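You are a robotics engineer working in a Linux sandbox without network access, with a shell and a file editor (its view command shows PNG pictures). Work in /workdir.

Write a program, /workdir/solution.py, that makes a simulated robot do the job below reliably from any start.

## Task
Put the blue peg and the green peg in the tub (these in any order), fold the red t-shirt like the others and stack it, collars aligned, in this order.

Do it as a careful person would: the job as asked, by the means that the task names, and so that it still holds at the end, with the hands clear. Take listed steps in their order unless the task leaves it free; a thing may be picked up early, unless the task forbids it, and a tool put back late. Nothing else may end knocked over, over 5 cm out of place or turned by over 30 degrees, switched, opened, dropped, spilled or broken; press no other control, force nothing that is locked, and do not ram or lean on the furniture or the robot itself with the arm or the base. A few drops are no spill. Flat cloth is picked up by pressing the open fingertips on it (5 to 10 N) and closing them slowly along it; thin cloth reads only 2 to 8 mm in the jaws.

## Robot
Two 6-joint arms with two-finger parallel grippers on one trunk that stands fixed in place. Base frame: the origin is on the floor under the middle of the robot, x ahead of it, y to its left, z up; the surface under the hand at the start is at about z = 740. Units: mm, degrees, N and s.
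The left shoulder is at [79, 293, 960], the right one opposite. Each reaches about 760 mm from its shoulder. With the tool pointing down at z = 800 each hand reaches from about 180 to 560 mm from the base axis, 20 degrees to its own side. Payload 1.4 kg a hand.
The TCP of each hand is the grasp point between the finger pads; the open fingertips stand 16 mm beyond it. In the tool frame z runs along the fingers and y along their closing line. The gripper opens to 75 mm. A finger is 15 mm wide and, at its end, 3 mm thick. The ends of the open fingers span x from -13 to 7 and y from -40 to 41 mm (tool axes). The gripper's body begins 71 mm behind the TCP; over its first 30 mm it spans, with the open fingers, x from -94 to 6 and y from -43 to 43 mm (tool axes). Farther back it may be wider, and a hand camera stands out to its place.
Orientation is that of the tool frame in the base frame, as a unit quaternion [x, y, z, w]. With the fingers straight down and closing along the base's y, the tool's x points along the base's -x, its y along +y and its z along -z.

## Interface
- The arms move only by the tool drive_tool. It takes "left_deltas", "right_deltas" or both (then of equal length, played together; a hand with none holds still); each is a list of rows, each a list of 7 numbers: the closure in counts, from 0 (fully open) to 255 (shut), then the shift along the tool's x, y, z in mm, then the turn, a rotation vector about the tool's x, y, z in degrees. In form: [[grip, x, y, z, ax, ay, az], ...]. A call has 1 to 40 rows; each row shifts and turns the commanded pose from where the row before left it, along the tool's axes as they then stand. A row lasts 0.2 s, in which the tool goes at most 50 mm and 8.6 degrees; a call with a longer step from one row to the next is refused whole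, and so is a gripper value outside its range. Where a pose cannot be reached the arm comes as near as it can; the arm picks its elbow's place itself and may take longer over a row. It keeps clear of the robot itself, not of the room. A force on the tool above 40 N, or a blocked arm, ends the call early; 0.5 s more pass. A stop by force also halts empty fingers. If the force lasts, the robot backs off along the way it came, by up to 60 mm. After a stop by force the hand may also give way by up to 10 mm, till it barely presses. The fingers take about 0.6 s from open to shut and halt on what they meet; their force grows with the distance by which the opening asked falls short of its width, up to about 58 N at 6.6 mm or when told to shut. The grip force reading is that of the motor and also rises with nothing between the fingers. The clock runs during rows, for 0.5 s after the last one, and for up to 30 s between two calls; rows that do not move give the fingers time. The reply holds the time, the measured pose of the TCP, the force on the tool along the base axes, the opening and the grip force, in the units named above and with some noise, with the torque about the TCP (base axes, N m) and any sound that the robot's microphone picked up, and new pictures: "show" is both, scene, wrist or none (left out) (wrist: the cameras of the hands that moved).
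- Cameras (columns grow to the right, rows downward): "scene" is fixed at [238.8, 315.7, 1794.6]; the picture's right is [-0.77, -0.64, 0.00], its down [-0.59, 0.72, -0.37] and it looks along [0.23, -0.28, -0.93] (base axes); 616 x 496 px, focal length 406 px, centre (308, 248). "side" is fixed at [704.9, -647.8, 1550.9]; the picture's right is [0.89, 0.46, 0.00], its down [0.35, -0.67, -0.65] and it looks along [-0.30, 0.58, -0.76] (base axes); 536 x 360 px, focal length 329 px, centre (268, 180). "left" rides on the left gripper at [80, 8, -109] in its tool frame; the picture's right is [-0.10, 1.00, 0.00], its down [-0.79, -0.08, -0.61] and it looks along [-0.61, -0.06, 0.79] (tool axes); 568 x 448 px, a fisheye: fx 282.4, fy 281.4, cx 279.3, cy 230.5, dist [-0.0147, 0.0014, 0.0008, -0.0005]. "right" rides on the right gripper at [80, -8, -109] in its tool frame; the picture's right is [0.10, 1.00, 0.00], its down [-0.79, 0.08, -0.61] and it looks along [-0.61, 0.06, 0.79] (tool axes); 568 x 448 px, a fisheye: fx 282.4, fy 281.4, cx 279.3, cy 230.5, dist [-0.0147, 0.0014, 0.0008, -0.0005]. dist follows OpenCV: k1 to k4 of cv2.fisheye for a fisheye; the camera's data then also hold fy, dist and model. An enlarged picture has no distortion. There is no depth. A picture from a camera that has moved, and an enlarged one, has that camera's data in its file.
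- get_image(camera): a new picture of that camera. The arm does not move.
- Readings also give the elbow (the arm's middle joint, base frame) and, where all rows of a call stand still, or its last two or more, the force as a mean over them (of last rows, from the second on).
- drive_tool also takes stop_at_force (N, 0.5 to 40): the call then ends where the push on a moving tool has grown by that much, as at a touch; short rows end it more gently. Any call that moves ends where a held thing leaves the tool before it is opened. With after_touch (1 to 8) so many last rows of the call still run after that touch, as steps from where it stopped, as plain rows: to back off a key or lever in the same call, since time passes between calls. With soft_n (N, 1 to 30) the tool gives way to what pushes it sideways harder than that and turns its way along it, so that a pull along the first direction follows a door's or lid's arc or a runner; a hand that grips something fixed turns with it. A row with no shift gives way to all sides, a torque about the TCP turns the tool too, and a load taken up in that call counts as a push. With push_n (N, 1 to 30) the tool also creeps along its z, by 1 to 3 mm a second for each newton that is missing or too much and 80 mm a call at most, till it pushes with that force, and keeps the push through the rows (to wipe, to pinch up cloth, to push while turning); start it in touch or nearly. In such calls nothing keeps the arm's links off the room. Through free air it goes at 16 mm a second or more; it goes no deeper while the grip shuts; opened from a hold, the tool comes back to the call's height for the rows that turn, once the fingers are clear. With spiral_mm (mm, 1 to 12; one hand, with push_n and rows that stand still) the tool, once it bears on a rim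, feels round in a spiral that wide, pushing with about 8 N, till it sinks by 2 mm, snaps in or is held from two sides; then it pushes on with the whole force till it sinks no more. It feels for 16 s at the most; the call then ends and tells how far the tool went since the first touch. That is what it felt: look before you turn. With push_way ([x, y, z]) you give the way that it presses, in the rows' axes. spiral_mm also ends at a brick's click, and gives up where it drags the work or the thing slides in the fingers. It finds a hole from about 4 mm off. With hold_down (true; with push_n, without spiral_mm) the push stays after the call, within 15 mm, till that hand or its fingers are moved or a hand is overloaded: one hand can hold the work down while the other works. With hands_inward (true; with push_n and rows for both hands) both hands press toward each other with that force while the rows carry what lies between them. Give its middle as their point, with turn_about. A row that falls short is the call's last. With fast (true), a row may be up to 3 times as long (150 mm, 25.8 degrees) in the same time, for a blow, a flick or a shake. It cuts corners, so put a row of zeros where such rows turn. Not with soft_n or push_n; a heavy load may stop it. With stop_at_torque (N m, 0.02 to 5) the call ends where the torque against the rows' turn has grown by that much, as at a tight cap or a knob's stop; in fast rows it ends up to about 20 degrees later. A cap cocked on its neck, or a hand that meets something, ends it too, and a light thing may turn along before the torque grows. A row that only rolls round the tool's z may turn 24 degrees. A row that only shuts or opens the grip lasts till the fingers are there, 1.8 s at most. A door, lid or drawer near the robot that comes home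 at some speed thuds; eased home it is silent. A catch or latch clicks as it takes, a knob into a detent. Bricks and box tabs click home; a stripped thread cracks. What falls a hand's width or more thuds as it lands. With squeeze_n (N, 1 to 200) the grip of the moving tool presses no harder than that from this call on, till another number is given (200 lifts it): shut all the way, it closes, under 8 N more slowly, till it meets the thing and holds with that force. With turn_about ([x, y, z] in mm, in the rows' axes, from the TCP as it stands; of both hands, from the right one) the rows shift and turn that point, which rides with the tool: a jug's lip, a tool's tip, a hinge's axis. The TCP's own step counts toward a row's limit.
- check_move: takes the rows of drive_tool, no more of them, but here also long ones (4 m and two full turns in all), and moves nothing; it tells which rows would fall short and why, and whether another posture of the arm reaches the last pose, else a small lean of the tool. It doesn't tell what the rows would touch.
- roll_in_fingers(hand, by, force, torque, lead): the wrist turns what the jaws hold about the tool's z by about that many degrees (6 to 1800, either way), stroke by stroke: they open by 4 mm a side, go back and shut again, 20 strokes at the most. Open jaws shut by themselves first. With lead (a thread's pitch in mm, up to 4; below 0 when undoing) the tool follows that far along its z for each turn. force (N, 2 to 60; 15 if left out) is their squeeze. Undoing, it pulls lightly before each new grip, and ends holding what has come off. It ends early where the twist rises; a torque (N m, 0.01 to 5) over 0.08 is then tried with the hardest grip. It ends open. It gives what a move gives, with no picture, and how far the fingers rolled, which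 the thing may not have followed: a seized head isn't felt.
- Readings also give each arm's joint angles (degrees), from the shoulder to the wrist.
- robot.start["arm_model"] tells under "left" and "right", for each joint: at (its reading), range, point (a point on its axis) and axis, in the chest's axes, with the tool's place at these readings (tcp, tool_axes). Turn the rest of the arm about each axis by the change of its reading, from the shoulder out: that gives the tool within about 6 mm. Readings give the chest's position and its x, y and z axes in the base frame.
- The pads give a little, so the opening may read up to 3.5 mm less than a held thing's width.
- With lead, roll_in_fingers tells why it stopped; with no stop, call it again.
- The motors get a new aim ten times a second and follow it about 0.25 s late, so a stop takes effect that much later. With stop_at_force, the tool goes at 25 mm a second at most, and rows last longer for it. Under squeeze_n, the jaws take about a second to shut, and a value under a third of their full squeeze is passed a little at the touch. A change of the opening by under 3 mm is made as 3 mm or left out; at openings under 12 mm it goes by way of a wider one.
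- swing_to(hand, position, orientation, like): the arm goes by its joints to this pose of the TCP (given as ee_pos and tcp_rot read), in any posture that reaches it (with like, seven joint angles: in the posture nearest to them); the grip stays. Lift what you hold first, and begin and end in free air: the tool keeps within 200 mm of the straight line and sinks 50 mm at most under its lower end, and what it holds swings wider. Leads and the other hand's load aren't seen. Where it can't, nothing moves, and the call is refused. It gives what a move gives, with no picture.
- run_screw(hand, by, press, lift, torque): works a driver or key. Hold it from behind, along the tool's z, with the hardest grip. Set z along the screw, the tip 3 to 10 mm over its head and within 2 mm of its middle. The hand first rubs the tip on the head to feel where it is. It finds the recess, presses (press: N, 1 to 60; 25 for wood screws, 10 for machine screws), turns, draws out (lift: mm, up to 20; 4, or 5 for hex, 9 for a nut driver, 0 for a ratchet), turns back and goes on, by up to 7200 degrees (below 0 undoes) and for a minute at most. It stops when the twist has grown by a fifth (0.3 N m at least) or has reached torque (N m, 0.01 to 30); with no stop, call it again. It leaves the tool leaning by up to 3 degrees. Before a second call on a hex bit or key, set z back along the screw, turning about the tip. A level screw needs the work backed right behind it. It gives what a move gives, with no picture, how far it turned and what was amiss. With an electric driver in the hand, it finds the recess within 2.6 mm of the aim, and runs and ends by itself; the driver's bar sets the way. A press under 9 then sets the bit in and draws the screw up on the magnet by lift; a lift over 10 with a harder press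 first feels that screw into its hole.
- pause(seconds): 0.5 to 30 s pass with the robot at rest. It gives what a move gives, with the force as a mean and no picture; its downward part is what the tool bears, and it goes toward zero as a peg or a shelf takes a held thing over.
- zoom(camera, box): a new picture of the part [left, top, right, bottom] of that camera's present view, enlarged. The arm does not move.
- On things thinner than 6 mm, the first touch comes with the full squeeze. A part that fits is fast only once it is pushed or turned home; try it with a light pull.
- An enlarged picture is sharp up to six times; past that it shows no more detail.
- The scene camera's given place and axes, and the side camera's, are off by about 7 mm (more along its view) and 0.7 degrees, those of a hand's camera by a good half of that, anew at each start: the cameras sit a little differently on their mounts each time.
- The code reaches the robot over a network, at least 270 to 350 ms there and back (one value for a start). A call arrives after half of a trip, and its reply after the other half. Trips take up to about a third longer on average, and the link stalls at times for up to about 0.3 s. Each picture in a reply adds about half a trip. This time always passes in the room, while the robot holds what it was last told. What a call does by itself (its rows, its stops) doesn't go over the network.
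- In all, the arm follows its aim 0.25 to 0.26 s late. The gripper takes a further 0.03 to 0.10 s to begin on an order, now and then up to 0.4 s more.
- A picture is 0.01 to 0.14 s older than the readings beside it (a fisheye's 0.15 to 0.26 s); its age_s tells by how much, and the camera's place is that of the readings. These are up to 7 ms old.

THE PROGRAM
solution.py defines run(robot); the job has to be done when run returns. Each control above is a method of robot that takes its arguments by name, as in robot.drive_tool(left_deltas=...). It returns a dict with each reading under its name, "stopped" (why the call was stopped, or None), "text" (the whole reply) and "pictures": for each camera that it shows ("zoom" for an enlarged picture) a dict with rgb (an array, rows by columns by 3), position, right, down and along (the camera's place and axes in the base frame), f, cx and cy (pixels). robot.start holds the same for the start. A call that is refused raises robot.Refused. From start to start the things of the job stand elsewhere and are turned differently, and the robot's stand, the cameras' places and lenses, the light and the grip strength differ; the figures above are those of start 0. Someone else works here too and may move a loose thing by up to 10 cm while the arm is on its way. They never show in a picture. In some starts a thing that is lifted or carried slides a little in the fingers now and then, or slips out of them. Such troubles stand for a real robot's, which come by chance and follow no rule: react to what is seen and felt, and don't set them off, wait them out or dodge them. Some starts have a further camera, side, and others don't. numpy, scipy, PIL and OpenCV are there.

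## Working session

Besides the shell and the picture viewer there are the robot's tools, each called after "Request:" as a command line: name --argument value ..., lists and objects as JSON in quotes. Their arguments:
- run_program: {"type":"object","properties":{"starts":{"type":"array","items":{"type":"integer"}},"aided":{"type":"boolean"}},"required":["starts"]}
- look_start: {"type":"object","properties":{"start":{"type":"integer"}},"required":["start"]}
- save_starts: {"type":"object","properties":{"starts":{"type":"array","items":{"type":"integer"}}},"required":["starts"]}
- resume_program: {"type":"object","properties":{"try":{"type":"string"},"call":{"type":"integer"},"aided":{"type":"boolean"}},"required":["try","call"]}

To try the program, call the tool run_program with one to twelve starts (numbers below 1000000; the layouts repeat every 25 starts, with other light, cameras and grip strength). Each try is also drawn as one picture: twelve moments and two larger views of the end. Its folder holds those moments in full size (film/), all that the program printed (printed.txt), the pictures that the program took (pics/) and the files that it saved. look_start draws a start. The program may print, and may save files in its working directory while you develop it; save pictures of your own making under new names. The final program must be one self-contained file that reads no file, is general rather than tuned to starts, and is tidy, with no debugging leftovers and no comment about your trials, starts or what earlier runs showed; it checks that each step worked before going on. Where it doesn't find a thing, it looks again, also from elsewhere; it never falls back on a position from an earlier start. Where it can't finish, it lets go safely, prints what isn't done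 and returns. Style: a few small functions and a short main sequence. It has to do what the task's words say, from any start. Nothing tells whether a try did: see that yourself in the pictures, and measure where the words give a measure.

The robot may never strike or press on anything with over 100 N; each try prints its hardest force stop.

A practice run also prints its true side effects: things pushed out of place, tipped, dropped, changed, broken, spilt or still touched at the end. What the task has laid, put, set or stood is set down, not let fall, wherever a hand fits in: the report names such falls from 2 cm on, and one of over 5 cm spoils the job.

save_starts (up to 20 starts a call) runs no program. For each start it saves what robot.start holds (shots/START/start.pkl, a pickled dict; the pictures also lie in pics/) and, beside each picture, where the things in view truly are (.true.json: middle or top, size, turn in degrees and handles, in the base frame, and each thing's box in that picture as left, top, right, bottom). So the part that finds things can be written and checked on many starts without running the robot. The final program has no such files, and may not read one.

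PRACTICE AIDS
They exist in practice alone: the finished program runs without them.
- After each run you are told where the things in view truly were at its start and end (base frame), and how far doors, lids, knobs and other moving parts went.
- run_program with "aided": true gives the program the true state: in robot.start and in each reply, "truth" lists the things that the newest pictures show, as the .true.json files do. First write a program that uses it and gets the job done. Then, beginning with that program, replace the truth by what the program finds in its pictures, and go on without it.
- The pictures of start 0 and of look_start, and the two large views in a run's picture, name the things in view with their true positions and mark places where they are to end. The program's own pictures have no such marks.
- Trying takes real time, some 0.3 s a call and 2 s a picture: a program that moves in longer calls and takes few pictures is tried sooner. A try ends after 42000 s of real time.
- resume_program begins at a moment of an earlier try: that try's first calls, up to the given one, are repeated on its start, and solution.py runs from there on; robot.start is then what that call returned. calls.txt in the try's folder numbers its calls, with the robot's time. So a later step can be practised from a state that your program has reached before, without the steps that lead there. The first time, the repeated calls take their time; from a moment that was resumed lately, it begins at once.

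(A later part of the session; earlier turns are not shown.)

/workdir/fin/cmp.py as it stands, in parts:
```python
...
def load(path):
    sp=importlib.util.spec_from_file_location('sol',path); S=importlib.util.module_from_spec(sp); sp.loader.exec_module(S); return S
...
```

```bash
cd /workdir/fin; cat d_stack.py
```

```text
# ---------------------------------------------------------------- stacking

PILE_TOP = TABLE + 42
HAND_CAMERA = np.array([80.0, 0.0, -109.0])
CAMERA_LEAST_X, CAMERA_LEAST_Z, PAT_LEAST_X, CREASE_LEAST_X = 190.0, 895.0, 240.0, 166.0  # clear of the robot's base
HOLD_U, HOLD_DEPTH = 75, 37.0  # from the packet's crease, and from its sides
SCOOP_TILT, SCOOP_GAP, LANDING_TILT, LANDING_REAR, NEAR_SPLAY = 66, 50.0, 74, 25, -25
HANG, SWEEP, SKIM = 230.0, 180.0, 35.0


def yellow_outline(picture, centre=np.array([330.0, 0.0]), radius=650):
    """The outline of the shirt on top of the pile, or None."""
    rgb, places = top_view(picture, centre, radius, PILE_TOP - 8, 2.0)
    glare = np.maximum(0, rgb[..., 0] / 500 - 0.4)
    strength = (yellowness(rgb) + glare) * (rgb.max(2) > 45) * (np.abs(places[..., 0] - 350) < 230)
    level = (cv2.blur(strength, (45, 45)).max() + np.median(strength[strength > 0])) / 2
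    pixels = largest_contour(cv2.morphologyEx((strength > level).astype(np.uint8), cv2.MORPH_OPEN, np.ones((3, 3))))
    outline = places[pixels[:, 1], pixels[:, 0]]
    return outline if area(outline) > 10000 else None


def view_from_above(rig, place):
    arm, tip = nearer_arm(rig, place), at(place, 990)
    rig.approach(arm, place)
    frame = arm.least_lean([tip], 90 * arm.side, bearing(place - arm.base))
    picture = rig.peek(arm, dict(tip=tip, frame=frame, gap=OPEN))
    rig.park(arm)
    return picture


def find_pile(rig):
    """Frame at the middle of the top folded shirt, headed toward its collar, and its size."""
    for _ in range(3):
        place = centroid(rig.find(yellow_outline, "the pile"))
        outline = yellow_outline(view_from_above(rig, place), place, 260)
        if outline is not None:
            break
    else:
        raise Trouble("the pile is not where it was seen")
    pile, size = max((squared(outline, yaw) for yaw in (0, 90)), key=lambda box: box[1][0])
    u, v = pile.local(outline).T
    if (np.abs(v) + u).max() > (np.abs(v) - u).max() + 4:  # the corners at the collar end are the blunter ones
        pile = Frame(pile.origin, wrap(pile.yaw + 180))
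    seen = yellow_outline(rig.look(pile.origin, 220), pile.origin, 200)
    if seen is not None:
        pile = Frame(follow(pile, pile.local(outline), seen).origin, pile.yaw)
    return pile, size + 8


def within_reach(arm, *keys):
    """Whether the arm reaches these keys with its camera clear of the robot's base."""
    def clear(key):
        tcp, axes = arm.reading_at(key["tip"], key["frame"])
        x, _, z = tcp + axes @ HAND_CAMERA
        return x > CAMERA_LEAST_X or z > CAMERA_LEAST_Z

    return all(arm.reaches(key["tip"], key["frame"], elbow=24) and clear(key) for key in keys)


class Carry:
    """How both hands take the packet by its sides, from its crease frame on the table to the one on the pile.

    The hand far from the pile lets go at the frame release, and the near hand draws the packet on to goal.
    A hand's splay is its turn from square to the packet's side; rear lifts the hand's front edge.
    """

    def __init__(self, rig, packet, width, crease):
        self.near, self.far = rig.arms if crease.origin[1] > 0 else rig.arms[::-1]
        self.packet, self.v = packet, width / 2 - HOLD_DEPTH
        self.last_splay = {self.far: self.plan_landing(crease), self.near: NEAR_SPLAY}
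        self.first_splay = {arm: self.plan_scoop(arm) for arm in rig.arms}
        self.high = PILE_TOP + HANG - self.u

    def hold(self, arm, frame, splay, floor, tilt, gap=SHUT, back=0.0, out=0.0, rear=0.0, **more):
        """A key with the fingers pointing in from the side, the lower one on the floor at the grip or back from it."""
        outward = frame.yaw + 90 * arm.side + splay * self.far.side
        angle, spread = np.radians(tilt), max(gap, 10) / 2
        place = frame.world(self.u, (self.v + out) * arm.side)
        place += along(outward) * (back / np.cos(np.radians(splay)) - spread * np.cos(angle))
        axes = spin(at(along(outward), 0) * np.radians(rear * arm.side))
        axes = axes @ leaning(wrap(outward + 90, 180), outward + 180, tilt)
        return dict(tip=at(place, floor + (3 + spread) * np.sin(angle)), gap=gap, frame=axes, **more)

    def far_hold(self, frame, floor, share=1.0, stretch=0.0, **more):
        """The far hand's key, a share of the way from scooping to landing; stretched, it reaches farther."""
        splay = self.first_splay[self.far] * (1 - share) + self.last_splay[self.far] * share
        tilt = SCOOP_TILT * (1 - share) + LANDING_TILT * share
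        return self.hold(self.far, frame, splay + 15 * stretch, floor, tilt + 10 * stretch, **more)

    def near_hold(self, frame, floor, share=1.0, rear=0.0, landed=False, **more):
        """The near hand's key, as flat as its reach allows; once landed, with room to draw out."""
        def key(tilt, out):
            return self.hold(self.near, frame, splay, floor, tilt, out=out, rear=0.6 * rear * tilt / 50, **more)

        splay = self.first_splay[self.near] * (1 - share) + self.last_splay[self.near] * share
        outs = (-2, 53) if landed else (-4,)
        tilts = range(int(58 - 8 * share), 0, -3)
        return key(next((t for t in tilts if within_reach(self.near, *(key(t, out) for out in outs))), 0), outs[0])

    def stage(self, frame, floor, stretch=0.0, landed=False, **more):
        return {self.near: self.near_hold(frame, floor, landed=landed, **more),
                self.far: self.far_hold(frame, floor, stretch=stretch, **more)}

    def plan_landing(self, crease):
        """Choose the grip's place and the frames release and goal, as the far hand's reach allows. Gives its splay."""
        choices = product(range(HOLD_U, 110, 5), range(0, 30, 5), range(0, 110, 8), range(-40, 50, 5))
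        for self.u, ahead, aside, splay in sorted(choices, key=lambda choice: np.sum(
                ((np.array(choice) - [HOLD_U, 0, 0, 0]) / [8, 6, 22, 30]) ** 2)):
            self.goal = crease.moved(ahead, 0)
            self.release = self.goal.moved(aside * (115 - self.u) / 70, aside * self.far.side)
            self.sweep = int(SWEEP - self.u - crease.local(self.release.origin)[0])
            low = self.hold(self.far, self.release, splay, PILE_TOP + 8, LANDING_TILT)
            skimming = self.hold(self.far, self.release, splay, PILE_TOP + SKIM, LANDING_TILT, rear=LANDING_REAR)
            if within_reach(self.far, low, skimming):
                return splay
        raise Trouble(f"the {self.far.name} hand cannot reach the pile")

    def plan_scoop(self, arm):
        """The splay nearest to its last one at which a hand gets under the packet."""
        for splay in sorted(range(-25, 30, 5), key=lambda splay: abs(splay - self.last_splay[arm])):
            if within_reach(arm, *(self.hold(arm, self.packet, splay, TABLE + height, SCOOP_TILT, SCOOP_GAP, back)
                                   for height, back in ((0, 0), (0, 60), (90, 60)))):
                return splay
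        raise Trouble(f"the {arm.name} hand cannot get under the folded t-shirt")

    def plan_sweep(self):
        """The frame high over the pile's front from which the packet is laid down backward, and the stretch there."""
        for ahead in range(self.sweep, 0, -10):
            for aside, stretch in product(range(0, ahead + 30, 10), (0, 0.5, 1)):
                frame = self.release.moved(ahead, aside * self.far.side)
                if within_reach(self.far, self.far_hold(frame, self.high, stretch=stretch, rear=LANDING_REAR)):
                    return frame, stretch
        return self.release, 0


def check_packet_held(rig):
    if min(arm.width for arm in rig.arms) < 2:
        raise Trouble("the folded t-shirt is not in both hands")


def scoop_up(rig, carry):
    """Slide the lower fingers under the packet's sides and shut the jaws."""
    def stage(height, back, gap=SCOOP_GAP, **more):
        return {arm: carry.hold(arm, carry.packet, splay, floors[arm] + height, SCOOP_TILT, gap, back, **more)
                for arm, splay in carry.first_splay.items()}

    floors, outside = dict.fromkeys(rig.arms, TABLE), HOLD_DEPTH + 24
    for arm, key in stage(0, outside + 120).items():
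        rig.approach(arm, key["tip"][:2] + [50, 0])
    rig.together(stage(90, outside))
    floors = {arm: TABLE + error for arm, error in rig.touch_down(stage(0, outside)).items()}
    rig.together(stage(10, outside, press=0.0), stage(1, outside - 4, step=4), stage(1, 0, step=7), stage(1, 0))
    rig.together(stage(1, 0, SHUT, rows=6), stage(1, 0, SHUT, rows=3), squeeze_n=25)
    check_packet_held(rig)


def carry_over(rig, carry):
    """Bring the packet over the pile and lay it down backward, which draws its hanging collar end out."""
    (over, stretch), release, rear = carry.plan_sweep(), carry.release, LANDING_REAR
    rig.together(carry.stage(carry.packet.moved(0, -2 * carry.far.side), carry.high - 45, share=0, step=12),
                 *[carry.stage(carry.packet.toward(over, share), carry.high, stretch * share ** 3,
                               share=share, rear=rear * share, step=25) for share in (0.25, 0.5, 0.75, 1)])
    check_packet_held(rig)
    rig.together(carry.stage(over.toward(release, 0.1), carry.high - 25, stretch, rear=rear, step=12),
                 carry.stage(over.toward(release, 0.75), PILE_TOP + SKIM + 5, stretch / 2, rear=rear, step=10),
                 carry.stage(release, PILE_TOP + SKIM, rear=rear, step=10),
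                 carry.stage(release, PILE_TOP + 22, landed=True, rear=rear / 3, step=6))


def lay_off(rig, carry, arm, frame):
    """Draw one side of the landed packet on to this frame, set it down, and slide the fingers out sideways."""
    def key(share, floor, **more):
        return carry.stage(carry.release.toward(frame, share), floor, landed=True, **more)[arm]

    lift = np.linalg.norm(frame.origin - carry.release.origin) / 2
    rig.move(arm, key(0.2, PILE_TOP + 20 + lift), key(0.85, PILE_TOP + 20 + lift), key(1, PILE_TOP + 20), step=6)
    floor = PILE_TOP + 8 + arm.shortfall()[2]
    opened = key(1, floor, gap=26.0, rows=3)
    rig.move(arm, key(1, floor, step=6), opened, dict(rows=2),
             dict(tip=opened["tip"] + [0, 52 * arm.side, 10], step=10), squeeze_n=200)


def place_on_pile(rig, packet, length, width, pile):
    """Take the packet in both hands, and lay it with its middle on that of the pile."""
    crease = pile.moved(6 - length / 2, 4 * np.sign(pile.origin[1]))
    carry = Carry(rig, packet, width, crease.moved(np.clip(CREASE_LEAST_X - crease.origin[0], 0, 7), 0))
    scoop_up(rig, carry)
    carry_over(rig, carry)
    lay_off(rig, carry, carry.far, carry.release)
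    lay_off(rig, carry, carry.near, carry.goal)
    rig.retreat(*rig.arms)


def pat_flat(rig, pile):
    """Press the air out of the top shirt with the open fingertips."""
    arm = nearer_arm(rig, pile.origin)
    rig.approach(arm, pile.origin)
    for u, v in ((25, 42), (25, -42), (-30, -42), (-30, 42), (-85, 42), (-85, -42)):
        place = np.maximum(pile.world(u, v), [PAT_LEAST_X, -np.inf])
        stage = {arm: dict(tip=at(place, PILE_TOP + 12), frame=attitude(pile.yaw), gap=56.0, press=0.0)}
        rig.together(raised(stage, 50))
        rig.touch_down(stage)
        rig.together(raised(stage, 50), step=12)
    rig.retreat(arm)


def check_stacked(rig, pile, size):
    outline = red_outline(view_from_above(rig, pile.origin), PILE_TOP + 18)
    if outline is None:
        raise Trouble("the red t-shirt is not seen on the pile")
    local = pile.local(outline)
    overhang = np.r_[-local.min(0), local.max(0)] - np.tile(size / 2, 2)
    print("overhang at the crease, right, collar and left edges (mm):", overhang.round())
    if np.abs(overhang).max() > 25:
        raise Trouble("the red t-shirt does not lie square on the pile")


def stack_shirt(rig, folded):
    """Move the folded shirt from its place on the table onto the pile."""
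    for _ in range(3):
        pile, size = find_pile(rig)
        packet, length, width = find_packet(rig, folded)
        if np.abs([length, width] - size).max() > 55:
            raise Trouble("the red t-shirt has come unfolded")
        try:
            place_on_pile(rig, packet, max(length, size[0] - 4), width, pile)
        except Trouble as trouble:
            let_go_safely(rig, trouble)
        folded = Frame(centroid(find_red(rig, (folded.origin + pile.origin) / 2, 450, CLOTH)), packet.yaw)
        if np.linalg.norm(folded.origin - pile.origin) < 100:
            pat_flat(rig, pile)
            return check_stacked(rig, pile, size)
    raise Trouble("the red t-shirt is not on the pile")


# ---------------------------------------------------------------- the job

def run(robot):
    rig = Rig(robot)
    to_do = ["blue peg into the tub", "green peg into the tub", "fold the red t-shirt", "stack it neatly"]
    try:
        calibrate(rig)
        stow_peg(rig, "blue", TUB_FLOOR)
        print("done:", to_do.pop(0))
        stow_peg(rig, "green", TUB_FLOOR + 12)
        print("done:", to_do.pop(0))
        folded = fold_shirt(rig)
        print("done:", to_do.pop(0))
        stack_shirt(rig, folded)
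        print("done:", to_do.pop(0))
    except Exception as trouble:
        let_go_safely(rig, trouble)
        print("not done:", "; ".join(to_do))
```

```bash
cd /workdir/fin; cat b_pegs.py; cat measure.py; cat stages.py; cat full.py; cat finals.py
```

```text
# ---------------------------------------------------------------- pegs

PEG_LENGTH, PEG_HEIGHT, PEG_GAP, PEG_SQUEEZE = 82.0, 15.0, 50.0, 15
TUB_SIZE, TUB_RIM, TUB_FLOOR = np.array([130.0, 100.0]), TABLE + 50, TABLE + 4
CARRY = TUB_RIM + 30
BETWEEN_ARMS = np.array([400.0, 0.0])


def cloth_near(picture, measure, level, place):
    return np.mean(measure(top_view(picture, place, 40, TABLE + 10, 2.0)[0]) > level) > 0.1


def find_peg(picture, colour, centre=MIDDLE, radius=650, tolerance=2.2):
    """Frame along the peg of this colour, or None."""
    rgb, places = top_view(picture, centre, radius + 50, TABLE + PEG_HEIGHT / 2, 1.5)
    strength, best = tint(rgb, colour), (tolerance, None)
    for level in (0.35, 0.25, 0.17, 0.1, 0.0, -0.2):
        _, labels, stats, _ = cv2.connectedComponentsWithStats((strength > level).astype(np.uint8))
        for label in np.flatnonzero((stats[:, 4] > 200) & (stats[:, 2:4].max(1) < 75)):
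            blob = (labels == label).astype(np.uint8)
            ring = cv2.dilate(blob, np.ones((15, 15))) - cv2.dilate(blob, np.ones((7, 7)))
            own, around = np.percentile(strength[blob > 0], 80), np.percentile(strength[ring > 0], 80)
            points = places[blob > 0]
            frame, size = boxed(points, bearing(np.linalg.svd(points - points.mean(0), full_matrices=False)[2][0]))
            misfit = abs(size[0] - PEG_LENGTH) / 8 + abs(size[1] - 26) / 12 + max(0, 0.3 - own + around) * 8
            near = np.linalg.norm(frame.origin - centre) < radius and 150 < frame.origin[0] < 850
            if misfit < best[0] and own > 0.08 and near and not cloth_near(picture, yellowness, 0.28, frame.origin):
                best = misfit, frame
    return best[1]


def find_tub(picture, centre=MIDDLE, radius=550):
    """Frame along the tub, known by its bright rim, or None."""
    rgb, places = top_view(picture, centre, radius + 90, TUB_RIM, 2.0)
    light = np.log(cv2.GaussianBlur(rgb.astype(np.float32), (0, 0), 0.7).min(2) + 10)
    seen = cv2.erode((rgb.max(2) > 12).astype(np.uint8), np.ones((7, 7)))
    slopes = np.dstack(np.gradient(light)) * seen[..., None]
    slopes = (slopes / (np.linalg.norm(slopes, axis=2, keepdims=True) + 0.03)).astype(np.float32)
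    grid, best = np.dstack(np.mgrid[-90:91:2, -90:91:2]), (0.38, None)
    for yaw in range(-180, 0, 3):
        corner = np.abs(Frame([0, 0], yaw).local(grid)) - TUB_SIZE / 2 + 20
        outside = np.linalg.norm(np.maximum(corner, 0), axis=2) + np.minimum(corner.max(2), 0) - 20
        rim = np.exp(-((outside + 1.5) / 3) ** 2) + 0.7 / (1 + np.exp(np.clip(outside, -30, 30)))
        pattern = np.dstack(np.gradient(rim)).astype(np.float32)
        match = cv2.matchTemplate(slopes, pattern, cv2.TM_CCORR) / np.linalg.norm(pattern, axis=2).sum()
        row, column = np.unravel_index(match.argmax(), match.shape)
        if match[row, column] > best[0]:
            best = match[row, column], Frame(places[row + 45, column + 45], yaw)
    return best[1]


def lies_in(tub, picture, colour):
    rgb, places = top_view(picture, tub.origin, 80, TUB_FLOOR + PEG_HEIGHT, 1.0)
    inside = (np.abs(tub.local(places)) < TUB_SIZE / 2).all(2) & (rgb.max(2) > 40)
    return np.count_nonzero((tint(rgb, colour) > 0.15) & inside) > 200


def low_tip(xy, floor, frame, gap):
    """The fingertips' place at which the lower one just clears the floor."""
    return at(xy, floor + 2 + gap / 2 * abs(frame[2, 1]) + 8 * abs(frame[2, 0]))


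def grip_axes(arm, xy, yaw, spare=0, veer=0):
    """Tool axes for working at a place or a little beyond it, with the jaws closing across a direction."""
    heading = bearing(xy - arm.base)
    return arm.least_lean([at(xy, TABLE), at(xy + spare * along(heading), CARRY + 10)], yaw, heading + veer)


def peg_axes(arm, peg):
    """Tool axes and opening for a peg. Far out the jaws stay level, and turn a crosswise peg as they close."""
    across, choices = peg.yaw - bearing(peg.origin - arm.base), []
    for turn, veer in product(across * np.array([0, 0.2, 0.4]), repeat=2):
        with suppress(Trouble):
            frame = grip_axes(arm, peg.origin, peg.yaw - turn, veer=veer)
            choices.append((abs(frame[2, 1]) + frame[2, 2] / 2 + abs(turn) / 250, frame, PEG_GAP + abs(turn) / 2))
    if not choices:
        raise Trouble(f"the {arm.name} hand cannot reach the peg")
    return min(choices, key=lambda choice: choice[0])[1:]


def check_peg_held(arm):
    if arm.width < 6:
        raise Trouble("the peg is not in the jaws")


def take_peg(rig, arm, colour, peg):
    """Grip a peg across its middle and lift it. Gives its axis in the tool's frame."""
    rig.approach(arm, peg.origin)
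    for _ in range(4):
        expected = peg.headed_near(bearing(peg.origin - arm.base))
        frame, gap = peg_axes(arm, expected)
        above = at(peg.origin, TABLE + 300 * (1 + frame[2, 2])) - 85 * frame[:, 2]
        picture = rig.peek(arm, dict(tip=above, frame=frame, gap=gap))
        peg = find_peg(picture, colour, peg.origin, 130, 3.2)
        if peg is None:
            raise Trouble(f"the {colour} peg is not where it was seen")
        if peg.agrees_with(expected):
            break
    frame, gap = peg_axes(arm, peg.headed_near(expected.yaw))
    floor = TABLE + rig.touch_down({arm: dict(tip=low_tip(peg.origin, TABLE, frame, gap), frame=frame, gap=gap)})[arm]
    floor += 8 if cloth_near(picture, redness, 0.24, peg.origin) else 0
    place = peg.origin + arm.shortfall()[:2] / 2
    rig.move(arm, dict(tip=low_tip(place, floor, frame, gap), press=0.0, rows=2),
             dict(tip=low_tip(place, floor, frame, 22), gap=SHUT, rows=4), dict(rows=3), squeeze_n=PEG_SQUEEZE)
    rig.move(arm, dict(tip=at(peg.origin, CARRY), step=20))
    check_peg_held(arm)
    return frame.T @ unit(np.cross(frame[:, 1], UP))


def set_down(rig, arm, tip, frame):
    """Lower the held peg from above this place, let it go and rise again."""
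    rig.move(arm, dict(tip=at(tip, CARRY), frame=frame, step=30), dict(rows=1), dict(tip=tip + 14 * UP, step=12))
    check_peg_held(arm)
    rig.move(arm, dict(tip=tip + arm.shortfall(), step=6), dict(rows=1), dict(gap=34.0, rows=2), dict(rows=2))
    rig.move(arm, dict(tip=at(tip, CARRY), step=15), squeeze_n=200)


def pass_across(rig, arm, colour, peg):
    """Lay a peg where the other hand can take it."""
    take_peg(rig, arm, colour, peg)
    turn = bearing(BETWEEN_ARMS - arm.base) - bearing(peg.origin - arm.base)
    frame = spin(UP * np.radians(turn)) @ arm.goal["frame"]
    set_down(rig, arm, low_tip(BETWEEN_ARMS, CLOTH + 4, frame, 34), frame)
    rig.retreat(arm)


def tub_pose(arm, tub, floor, axis):
    """The lowest pose of the hand at which peg and fingers fit into the tub's opening."""
    fingers = [[x, y * (20 + back / 4), -back] for back in range(0, 90, 5)
               for x, y in product((7, -13 - 0.93 * back), (-1, 1))]
    peg = [axis * end * PEG_LENGTH / 2 + [0, side, 0] for end, side in product((-1, 1), (-12, 12))]
    poses = []
    for turn, spare in product((0, -12, 12, -25, 25), (0, 12, 25)):
        with suppress(Trouble):
            frame = grip_axes(arm, tub.origin, tub.yaw + turn, spare)
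            points = np.array(peg + fingers) @ frame.T
            for height in np.arange(floor + 5 - points[:, 2].min(), TUB_RIM, 2):
                box, size = boxed(points[height + points[:, 2] < TUB_RIM + 4, :2], tub.yaw)
                if (size < TUB_SIZE - 24).all():
                    if arm.reaches(at(tub.origin - box.origin, CARRY + 20), frame, elbow=28):
                        poses.append((at(tub.origin - box.origin, height), frame))
                    break
    if not poses:
        raise Trouble("the hand does not fit into the tub")
    return min(poses, key=lambda pose: pose[0][2])


def put_in_tub(rig, arm, colour, peg, tub, floor):
    """Lay a peg in the tub. Tells whether it is then seen there."""
    axis = take_peg(rig, arm, colour, peg)
    for _ in range(4):
        heading = bearing(tub.origin - arm.base)
        expected = tub.headed_near(heading)
        tip, frame = tub_pose(arm, expected, floor, axis)
        picture = rig.peek(arm, dict(tip=at(arm.base + 400 * along(heading), CARRY + 30), frame=attitude(heading),
                                     step=30), dict(tip=at(tip, CARRY + 20), frame=frame, step=30))
        check_peg_held(arm)
        tub = find_tub(picture, tub.origin, 130) or find_tub(rig.look(tub.origin, 250), tub.origin, 150) or tub
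        if tub.agrees_with(expected):
            break
    set_down(rig, arm, *tub_pose(arm, tub.headed_near(expected.yaw), floor, axis))
    picture = rig.peek(arm, dict(tip=arm.way_up()))
    rig.park(arm)
    return lies_in(tub, picture, colour)


def stow_peg(rig, colour, floor):
    """Get a peg into the tub, on top of what lies there up to this height."""
    for _ in range(7):
        try:
            peg = rig.find(lambda picture: find_peg(picture, colour), f"the {colour} peg")
            tub = rig.find(find_tub, "the tub")
            if (np.abs(tub.local(peg.origin)) < TUB_SIZE / 2 + 5).all():
                return
            near, far = sorted(rig.arms, key=lambda arm: np.linalg.norm(tub.origin - arm.base))
            if peg.origin[1] * far.side > 0 and np.linalg.norm(peg.origin - near.base) > 520:
                pass_across(rig, far, colour, peg)
            elif put_in_tub(rig, near, colour, peg, tub, floor):
                return
        except Trouble as trouble:
            let_go_safely(rig, trouble)
    raise Trouble(f"the {colour} peg is not in the tub")
import sys,glob,numpy as np,cv2
from finals import S,pic
np.set_printoptions(precision=0,suppress=True,linewidth=200)
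def both(d):
    fs=sorted(glob.glob(d+'/pics/*_right.png')); p=pic(fs[-1])
    qs=[q for q in map(pic,fs[-6:-1]) if np.linalg.norm(q['position']-p['position'])<30]
    for q in qs[::-1]:
        y=S.yellow_outline(q,p['position'][:2]+[0,-60],260)
        if y is not None and S.area(y)>30000: return p,q,y
if __name__=='__main__':
    ims=[]
    for d in sorted(glob.glob(f'/workdir/runs/{sys.argv[1]}_start*'),key=lambda d:int(d.split('start')[-1])):
        n=d.split('start')[-1]
        try: p,q,y=both(d)
        except Exception: print(n,'no view'); continue
        f,size=max((S.squared(y,a) for a in (0,90)),key=lambda b:b[1][0]); r=f.local(S.red_outline(p,793)); Y=f.local(y)
        over=np.r_[Y.min(0)-r.min(0),r.max(0)-Y.max(0)]
        side=lambda s:np.array([np.max(s*r[abs(r[:,0]-u)<5,1],initial=0) for u in (-90,-50,-10,30,60,80)])
        print(n,'pile',size,'red',np.ptp(r,axis=0),'over rear/right/front/left',over,'yaw %.0f'%S.squared(r,0)[0].yaw,'L',side(1),'R',side(-1))
        k=np.arange(165,-165,-.85); X=f.origin+np.dstack(np.meshgrid(k,k,indexing='ij'))@f.axes
        im=cv2.remap(p['rgb'],S.project(p,np.dstack([X,np.full(X.shape[:2],793)])).astype(np.float32),None,1)[:,:,::-1].copy()
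        im=np.clip(im*(190/np.percentile(im[100:290,100:290,2],90)),0,255).astype(np.uint8)
        cv2.polylines(im,[((165-Y[:,::-1])/.85).astype(np.int32)],True,(0,255,255),1); cv2.putText(im,n,(5,22),0,.8,(255,255,255),2); ims.append(im)
    while len(ims)%4: ims.append(ims[0]*0)
    cv2.imwrite('/workdir/m0.png',np.vstack([np.hstack(ims[i:i+4]) for i in range(0,len(ims),4)]))
import sys,glob,numpy as np,cv2
from measure import S,pic,both
np.set_printoptions(precision=0,suppress=True,linewidth=200)
def prof(o,yaw,collar_low,ds=(30,45,70,100,150,200)):
    f,size=S.squared(o,yaw); u,v=f.local(o).T; u=u-u.min() if collar_low else u.max()-u
    return f,size,np.array([np.ptp(v[abs(u-d)<4]) if (abs(u-d)<4).any() else 0 for d in ds])
def view(p,f,z,rad=150,s=1.15,ru=None):
    k=np.arange(rad,-rad,-s); ku=k if ru is None else np.arange(ru,-ru,-s); X=f.origin+np.dstack(np.meshgrid(ku,k,indexing='ij'))@f.axes
    im=cv2.remap(p['rgb'],S.project(p,np.dstack([X,np.full(X.shape[:2],z)])).astype(np.float32),None,1)[:,:,::-1].copy()
    im=np.clip(im*(200/np.percentile(im[80:-80,80:-80,2],90)),0,255).astype(np.uint8)
    for v in (-94.5,94.5): cv2.line(im,(int((rad-v)/s),0),(int((rad-v)/s),im.shape[0]),(255,255,0),1)
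    return im
def stages(d):
    zs=[(f,pic(f)) for f in sorted(glob.glob(d+'/pics/*_zoom.png'))[-16:]]; strip=pk=None
    for f,p in zs:
        o=S.red_outline(p,748)
        if o is None: continue
        fr,size=S.squared(o,0)
        if size[0]>400 and size[1]<260: strip=p
        if size[0]<280 and size[1]<260 and fr.origin[1]>-150 and strip is not None: pk=p
    return strip,pk
if __name__=='__main__':
  cols=[]; T=[]
  for d in sorted(glob.glob(f'/workdir/runs/{sys.argv[1]}_start*'),key=lambda d:int(d.split('start')[-1])):
    n=d.split('start')[-1]
    try:
        strip,pk=stages(d); p=pic(sorted(glob.glob(d+'/pics/*_right.png'))[-1])
        a=prof(S.red_outline(strip,748),0,True,(30,45,70,100,150,200,300,400)); b=prof(S.red_outline(pk,756),0,False); c=prof(S.red_outline(p,795),0,False)
    except Exception as e: print(n,'failed',e); continue
    print(n,'strip',a[2],'packet',b[2],b[1],'pile',c[2],c[1]); T.append(np.r_[a[2],b[2],c[2]])
    col=np.vstack([view(strip,a[0],748,ru=240),view(pk,b[0],756),view(p,c[0],795)]); cv2.putText(col,n,(5,22),0,.8,(255,255,255),2); cols.append(col)
  print('mean',np.mean(T,0)); print('sd',np.std(T,0))
  cv2.imwrite('/workdir/m0.png',np.hstack(cols[:6])); cv2.imwrite('/workdir/m1.png',np.hstack(cols[6:] or cols))
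import sys,os,json,traceback,time
import numpy as np,cv2
from cmp import load,Mock,YEL,PILES
class M(Mock):
    def render(s,p):
        p=super().render(p); S=s.S; im=p['rgb']
        def poly(f,a,b,z,c,r=0):
            q=np.array([f.world(x*(a-r)+r*np.cos(t),y*(b-r)+r*np.sin(t)) for k,(x,y) in enumerate(((1,1),(-1,1),(-1,-1),(1,-1))) for t in np.linspace(k*np.pi/2,(k+1)*np.pi/2,6)])
            d=np.concatenate([np.linspace(a,b,6) for a,b in zip(q,np.roll(q,-1,0))]); cv2.fillPoly(im,[np.clip(S.project(p,np.c_[d,np.full(len(d),z)]),-5000,5000).round().astype(np.int32)],c)
        poly(s.tub,65,50,790,(240,240,235),20); poly(s.tub,61,46,790,(200,200,195),17)
        for k,f in s.pegs.items():
            if s.held.get(k) is None: poly(f,41,11,748,dict(blue=(50,90,200),green=(50,160,80))[k])
        return p
    def drive_tool(s,**k):
        r=super().drive_tool(**k); S=s.S; s.n+=1
        for h,a in s.arms.items():
            tip,R=a.pose()
            for c,f in s.pegs.items():
                if s.w[h]<8 and s.held.get(c) is None and np.linalg.norm(tip[:2]-f.origin)<15 and tip[2]<770: s.held[c]=h
                if s.held.get(c)==h and s.w[h]>30: s.held[c]=None; s.pegs[c]=S.Frame(tip[:2]+(15*s.tub.axes[1]*(1 if c=='blue' else -1) if tip[1]<-100 else 0),S.bearing(np.cross(R[:,1],S.UP)))
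        if s.n in s.stops: r['stopped']='force'
        return r
n=int(sys.argv[1]); os.chdir('/tmp'); S=load('/workdir/fin/final.py'); S.FRICTION_LAG*=0; S.LAG_PER_REACH*=0; S.STEADY_SAG*=0; S.STIFFNESS*=1e6
TT={t['name']:t for t in json.load(open(f'/workdir/shots/{n}/pics/000_scene.true.json'))['things']}; T=TT['red t-shirt']
nk=np.array(T['neck'][:2]); h=np.array(T['own_corners'])[:2,:2].mean(0); yaw=np.degrees(np.arctan2(*(h-nk)[::-1]))
m=M(S,n,S.Frame((nk[0]-12,nk[1]),yaw),S.Frame(PILES[n][:2],PILES[n][2])); m.tub=S.Frame((580,-380),70); m.pegs=dict(blue=S.Frame((560,330),30),green=S.Frame((400,400),100)); m.held={}; m.n=0; m.stops=eval(os.environ.get('STOPS','()'))
def after(name,fn):
    f=getattr(S,name)
    def g(*a,**k): r=f(*a,**k); fn(r,*a); return r
    setattr(S,name,g)
def hem(r,rig,sh,side,*a): m.stage[side]=1
def slv(r,rig,sh,side,*a): m.stage[side]=2
def col(*a): m.poly=m.shirt.world(170,0)+YEL*[.85,1]@m.shirt.axes*1.03; m.z=754
def br(*a): m.poly=m.shirt.world(170,0)+YEL@m.shirt.axes*1.03; print('brushed')
def stk(*a): m.poly=m.pile.origin+YEL@m.pile.axes*1.03; m.z=794
after('fold_hem',hem); after('fold_sleeve',slv); after('fold_collar',col); after('brush_collar',br); after('place_on_pile',stk); after('fit_errors',lambda r,*a:print('fit',r))
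lg=S.let_go_safely
def let(rig,t):
    if not isinstance(t,S.Trouble): traceback.print_exc()
    lg(rig,t)
S.let_go_safely=let
t=time.process_time(); S.run(m); print(m.n,m.warn,{k:m.tub.local(f.origin).round() for k,f in m.pegs.items()},round(time.process_time()-t))
import sys,glob,json,importlib.util,numpy as np,cv2
sp=importlib.util.spec_from_file_location('S','/workdir/fin/final.py'); S=importlib.util.module_from_spec(sp); sp.loader.exec_module(S)
def pic(f):
    p=json.load(open(f[:-4]+'.json')); p={k:(np.array(v) if isinstance(v,list) else v) for k,v in p.items()}; p['rgb']=cv2.imread(f)[:,:,::-1].copy(); return p
def ortho(p,c,z,rad=165,s=0.85):
    rgb,_=S.top_view(p,c,rad,z,s); return np.ascontiguousarray(rgb[::-1,::-1,::-1])
if __name__=='__main__':
    ims=[]
    for d in sorted(glob.glob(f'/workdir/runs/{sys.argv[1]}_start*'),key=lambda d:int(d.split('start')[-1])):
        p=pic(sorted(glob.glob(d+'/pics/*_right.png'))[-1]); o=S.red_outline(p,800)
        im=ortho(p,S.centroid(o) if o is not None else p['position'][:2],795); cv2.putText(im,d.split('start')[-1],(5,22),0,.8,(255,255,255),2); ims.append(im)
    while len(ims)%4: ims.append(ims[0]*0)
    cv2.imwrite('/workdir/m0.png',np.vstack([np.hstack(ims[i:i+4]) for i in range(0,len(ims),4)]))
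```

```bash
cd /workdir/fin; python3 measure.py 028; ls ../runs/028_start22 ../runs/028_start22/pics | head -120
```

```text
13 pile [215. 177.] red [229. 200.] over rear/right/front/left [-0.  0. 14. 22.] yaw -2 L [107. 110. 109. 110. 111. 108.] R [79. 82. 87. 89. 88. 88.]
14 pile [225. 184.] red [241. 215.] over rear/right/front/left [ 8. 13.  7. 18.] yaw 0 L [100. 102. 103. 108. 109. 110.] R [ 99.  95.  95.  93. 103. 105.]
15 pile [218. 182.] red [231. 209.] over rear/right/front/left [ 4. -1.  9. 28.] yaw 6 L [ 99. 104. 111. 119. 118. 114.] R [79. 83. 88. 88. 84. 86.]
16 pile [217. 182.] red [240. 213.] over rear/right/front/left [ 8. 18. 14. 13.] yaw 4 L [ 83.  89.  93.  99. 103. 104.] R [101. 103. 109. 109. 106. 105.]
17 pile [218. 182.] red [239. 199.] over rear/right/front/left [ 9.  8. 12.  9.] yaw 2 L [ 86.  87.  90.  94.  99. 100.] R [94. 98. 94. 93. 97. 98.]
18 pile [220. 181.] red [224. 197.] over rear/right/front/left [ 6.  2. -1. 15.] yaw 3 L [ 83.  86.  89. 105. 102. 104.] R [87. 88. 86. 83. 85. 88.]
19 pile [220. 181.] red [226. 205.] over rear/right/front/left [-6. 23. 12.  1.] yaw -1 L [90. 89. 91. 91. 92. 91.] R [100. 100. 105. 110. 113. 113.]
20 pile [221. 182.] red [231. 192.] over rear/right/front/left [-3. 11. 12. -1.] yaw 0 L [87. 89. 87. 90. 89. 90.] R [ 91.  98. 100. 102. 100. 100.]
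21 pile [216. 178.] red [229. 213.] over rear/right/front/left [ 8. 15.  6. 20.] yaw 1 L [ 91.  95. 100. 104. 106. 109.] R [ 85.  90.  94.  95. 103. 104.]
22 pile [220. 178.] red [231. 229.] over rear/right/front/left [-0. 27. 11. 24.] yaw -1 L [ 93.  99. 102. 107. 113. 111.] R [100. 105. 112. 115. 110. 104.]
23 pile [216. 180.] red [230. 215.] over rear/right/front/left [ 3. 18. 11. 17.] yaw 5 L [ 71.  78.  91. 102. 106. 107.] R [101. 102. 106. 106. 103. 101.]
24 pile [219. 180.] red [226. 205.] over rear/right/front/left [ 9. 18. -1.  8.] yaw -1 L [83. 86. 88. 97. 94. 96.] R [ 94.  91.  95.  99. 108. 105.]
../runs/028_start22:
calls.txt
film
film.png
pics
printed.txt
solution.py

../runs/028_start22/pics:
000_left.json
000_left.png
000_right.json
000_right.png
000_scene.json
000_scene.png
000_side.json
000_side.png
003_zoom.json
003_zoom.png
004_zoom.json
004_zoom.png
007_left.json
007_left.png
008_left.json
008_left.png
010_left.json
010_left.png
011_left.json
011_left.png
013_left.json
013_left.png
014_left.json
014_left.png
018_right.json
018_right.png
020_right.json
020_right.png
021_right.json
021_right.png
023_right.json
023_right.png
024_right.json
024_right.png
026_right.json
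026_right.png
029_zoom.json
029_zoom.png
030_zoom.json
030_zoom.png
033_left.json
033_left.png
046_zoom.json
046_zoom.png
047_zoom.json
047_zoom.png
050_right.json
050_right.png
056_right.json
056_right.png
058_zoom.json
058_zoom.png
063_right.json
063_right.png
066_zoom.json
066_zoom.png
067_zoom.json
067_zoom.png
069_left.json
069_left.png
081_zoom.json
081_zoom.png
082_zoom.json
082_zoom.png
085_right.json
085_right.png
090_right.json
090_right.png
092_zoom.json
092_zoom.png
096_right.json
096_right.png
099_zoom.json
099_zoom.png
101_right.json
101_right.png
104_zoom.json
104_zoom.png
105_zoom.json
105_zoom.png
115_zoom.json
115_zoom.png
118_right.json
118_right.png
126_zoom.json
126_zoom.png
128_right.json
128_right.png
137_zoom.json
137_zoom.png
139_left.json
139_left.png
147_zoom.json
147_zoom.png
149_left.json
149_left.png
158_zoom.json
158_zoom.png
162_left.json
162_left.png
162_right.json
162_right.png
168_zoom.json
168_zoom.png
175_zoom.json
175_zoom.png
176_zoom.json
176_zoom.png
177_zoom.json
177_zoom.png
179_right.json
```

View /workdir/m0.png

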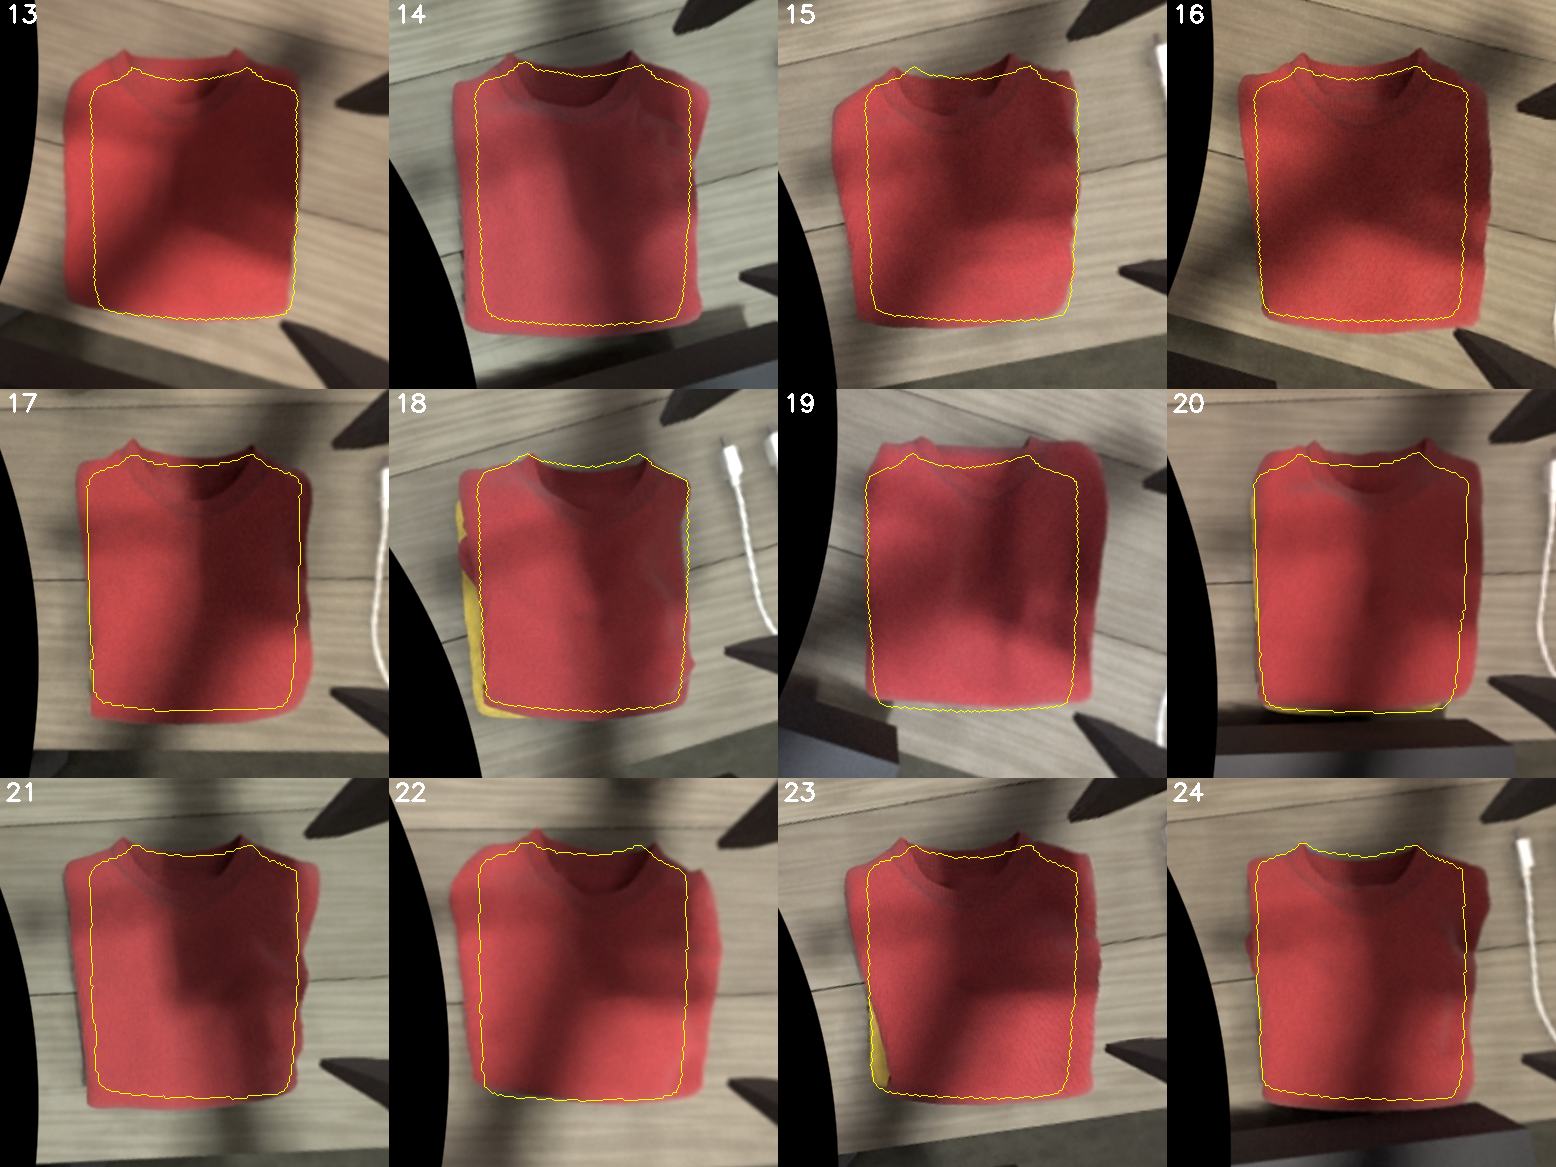

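```bash
cd /workdir; cat runs/028_start22/printed.txt; tail -45 runs/028_start22/calls.txt | cut -c1-220; cat shots/22/pics/000_scene.true.json | python3 -c "
import json,sys
for t in json.load(sys.stdin)['things']: print({k:v for k,v in t.items() if k!='box'})"
```

```text
done: blue peg into the tub
done: green peg into the tub
done: fold the red t-shirt
overhang at the crease, right, collar and left edges (mm): [-5.  6.  2. 32.]
trouble: the red t-shirt does not lie square on the pile
not done: stack it neatly
142 342.9 s drive_tool
143 344.8 s swing_to
144 345.2 s zoom
145 345.8 s zoom
146 346.4 s zoom
147 348.8 s swing_to
148 350.9 s swing_to
149 354.8 s drive_tool
150 357.1 s drive_tool
151 360.8 s drive_tool
152 363.6 s drive_tool
153 372.0 s drive_tool
154 377.2 s drive_tool
155 378.9 s drive_tool
156 382.4 s drive_tool
157 383.9 s drive_tool
158 387.5 s drive_tool
159 389.0 s drive_tool
160 391.6 s swing_to
161 393.0 s swing_to
162 393.6 s zoom
163 395.6 s swing_to
164 397.1 s drive_tool
165 399.2 s drive_tool
166 401.1 s drive_tool
167 402.5 s drive_tool
168 404.6 s drive_tool
169 406.7 s drive_tool
170 408.0 s drive_tool
171 410.2 s drive_tool
172 412.1 s drive_tool
173 413.6 s drive_tool
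174 415.7 s drive_tool
175 417.6 s drive_tool
176 419.0 s drive_tool
177 421.1 s drive_tool
178 423.0 s drive_tool
179 424.6 s drive_tool
180 426.6 s drive_tool
181 428.6 s drive_tool
182 429.7 s drive_tool
183 431.5 s swing_to
184 433.3 s swing_to
185 437.1 s drive_tool
186 439.0 s swing_tocat: shots/22/pics/000_scene.true.json: No such file or directory
Traceback (most recent call last):
  File "<string>", line 3, in <module>
    for t in json.load(sys.stdin)['things']: print({k:v for k,v in t.items() if k!='box'})
             ~~~~~~~~~^^^^^^^^^^^
json.decoder.JSONDecodeError: Expecting value: line 1 column 1 (char 0)
```

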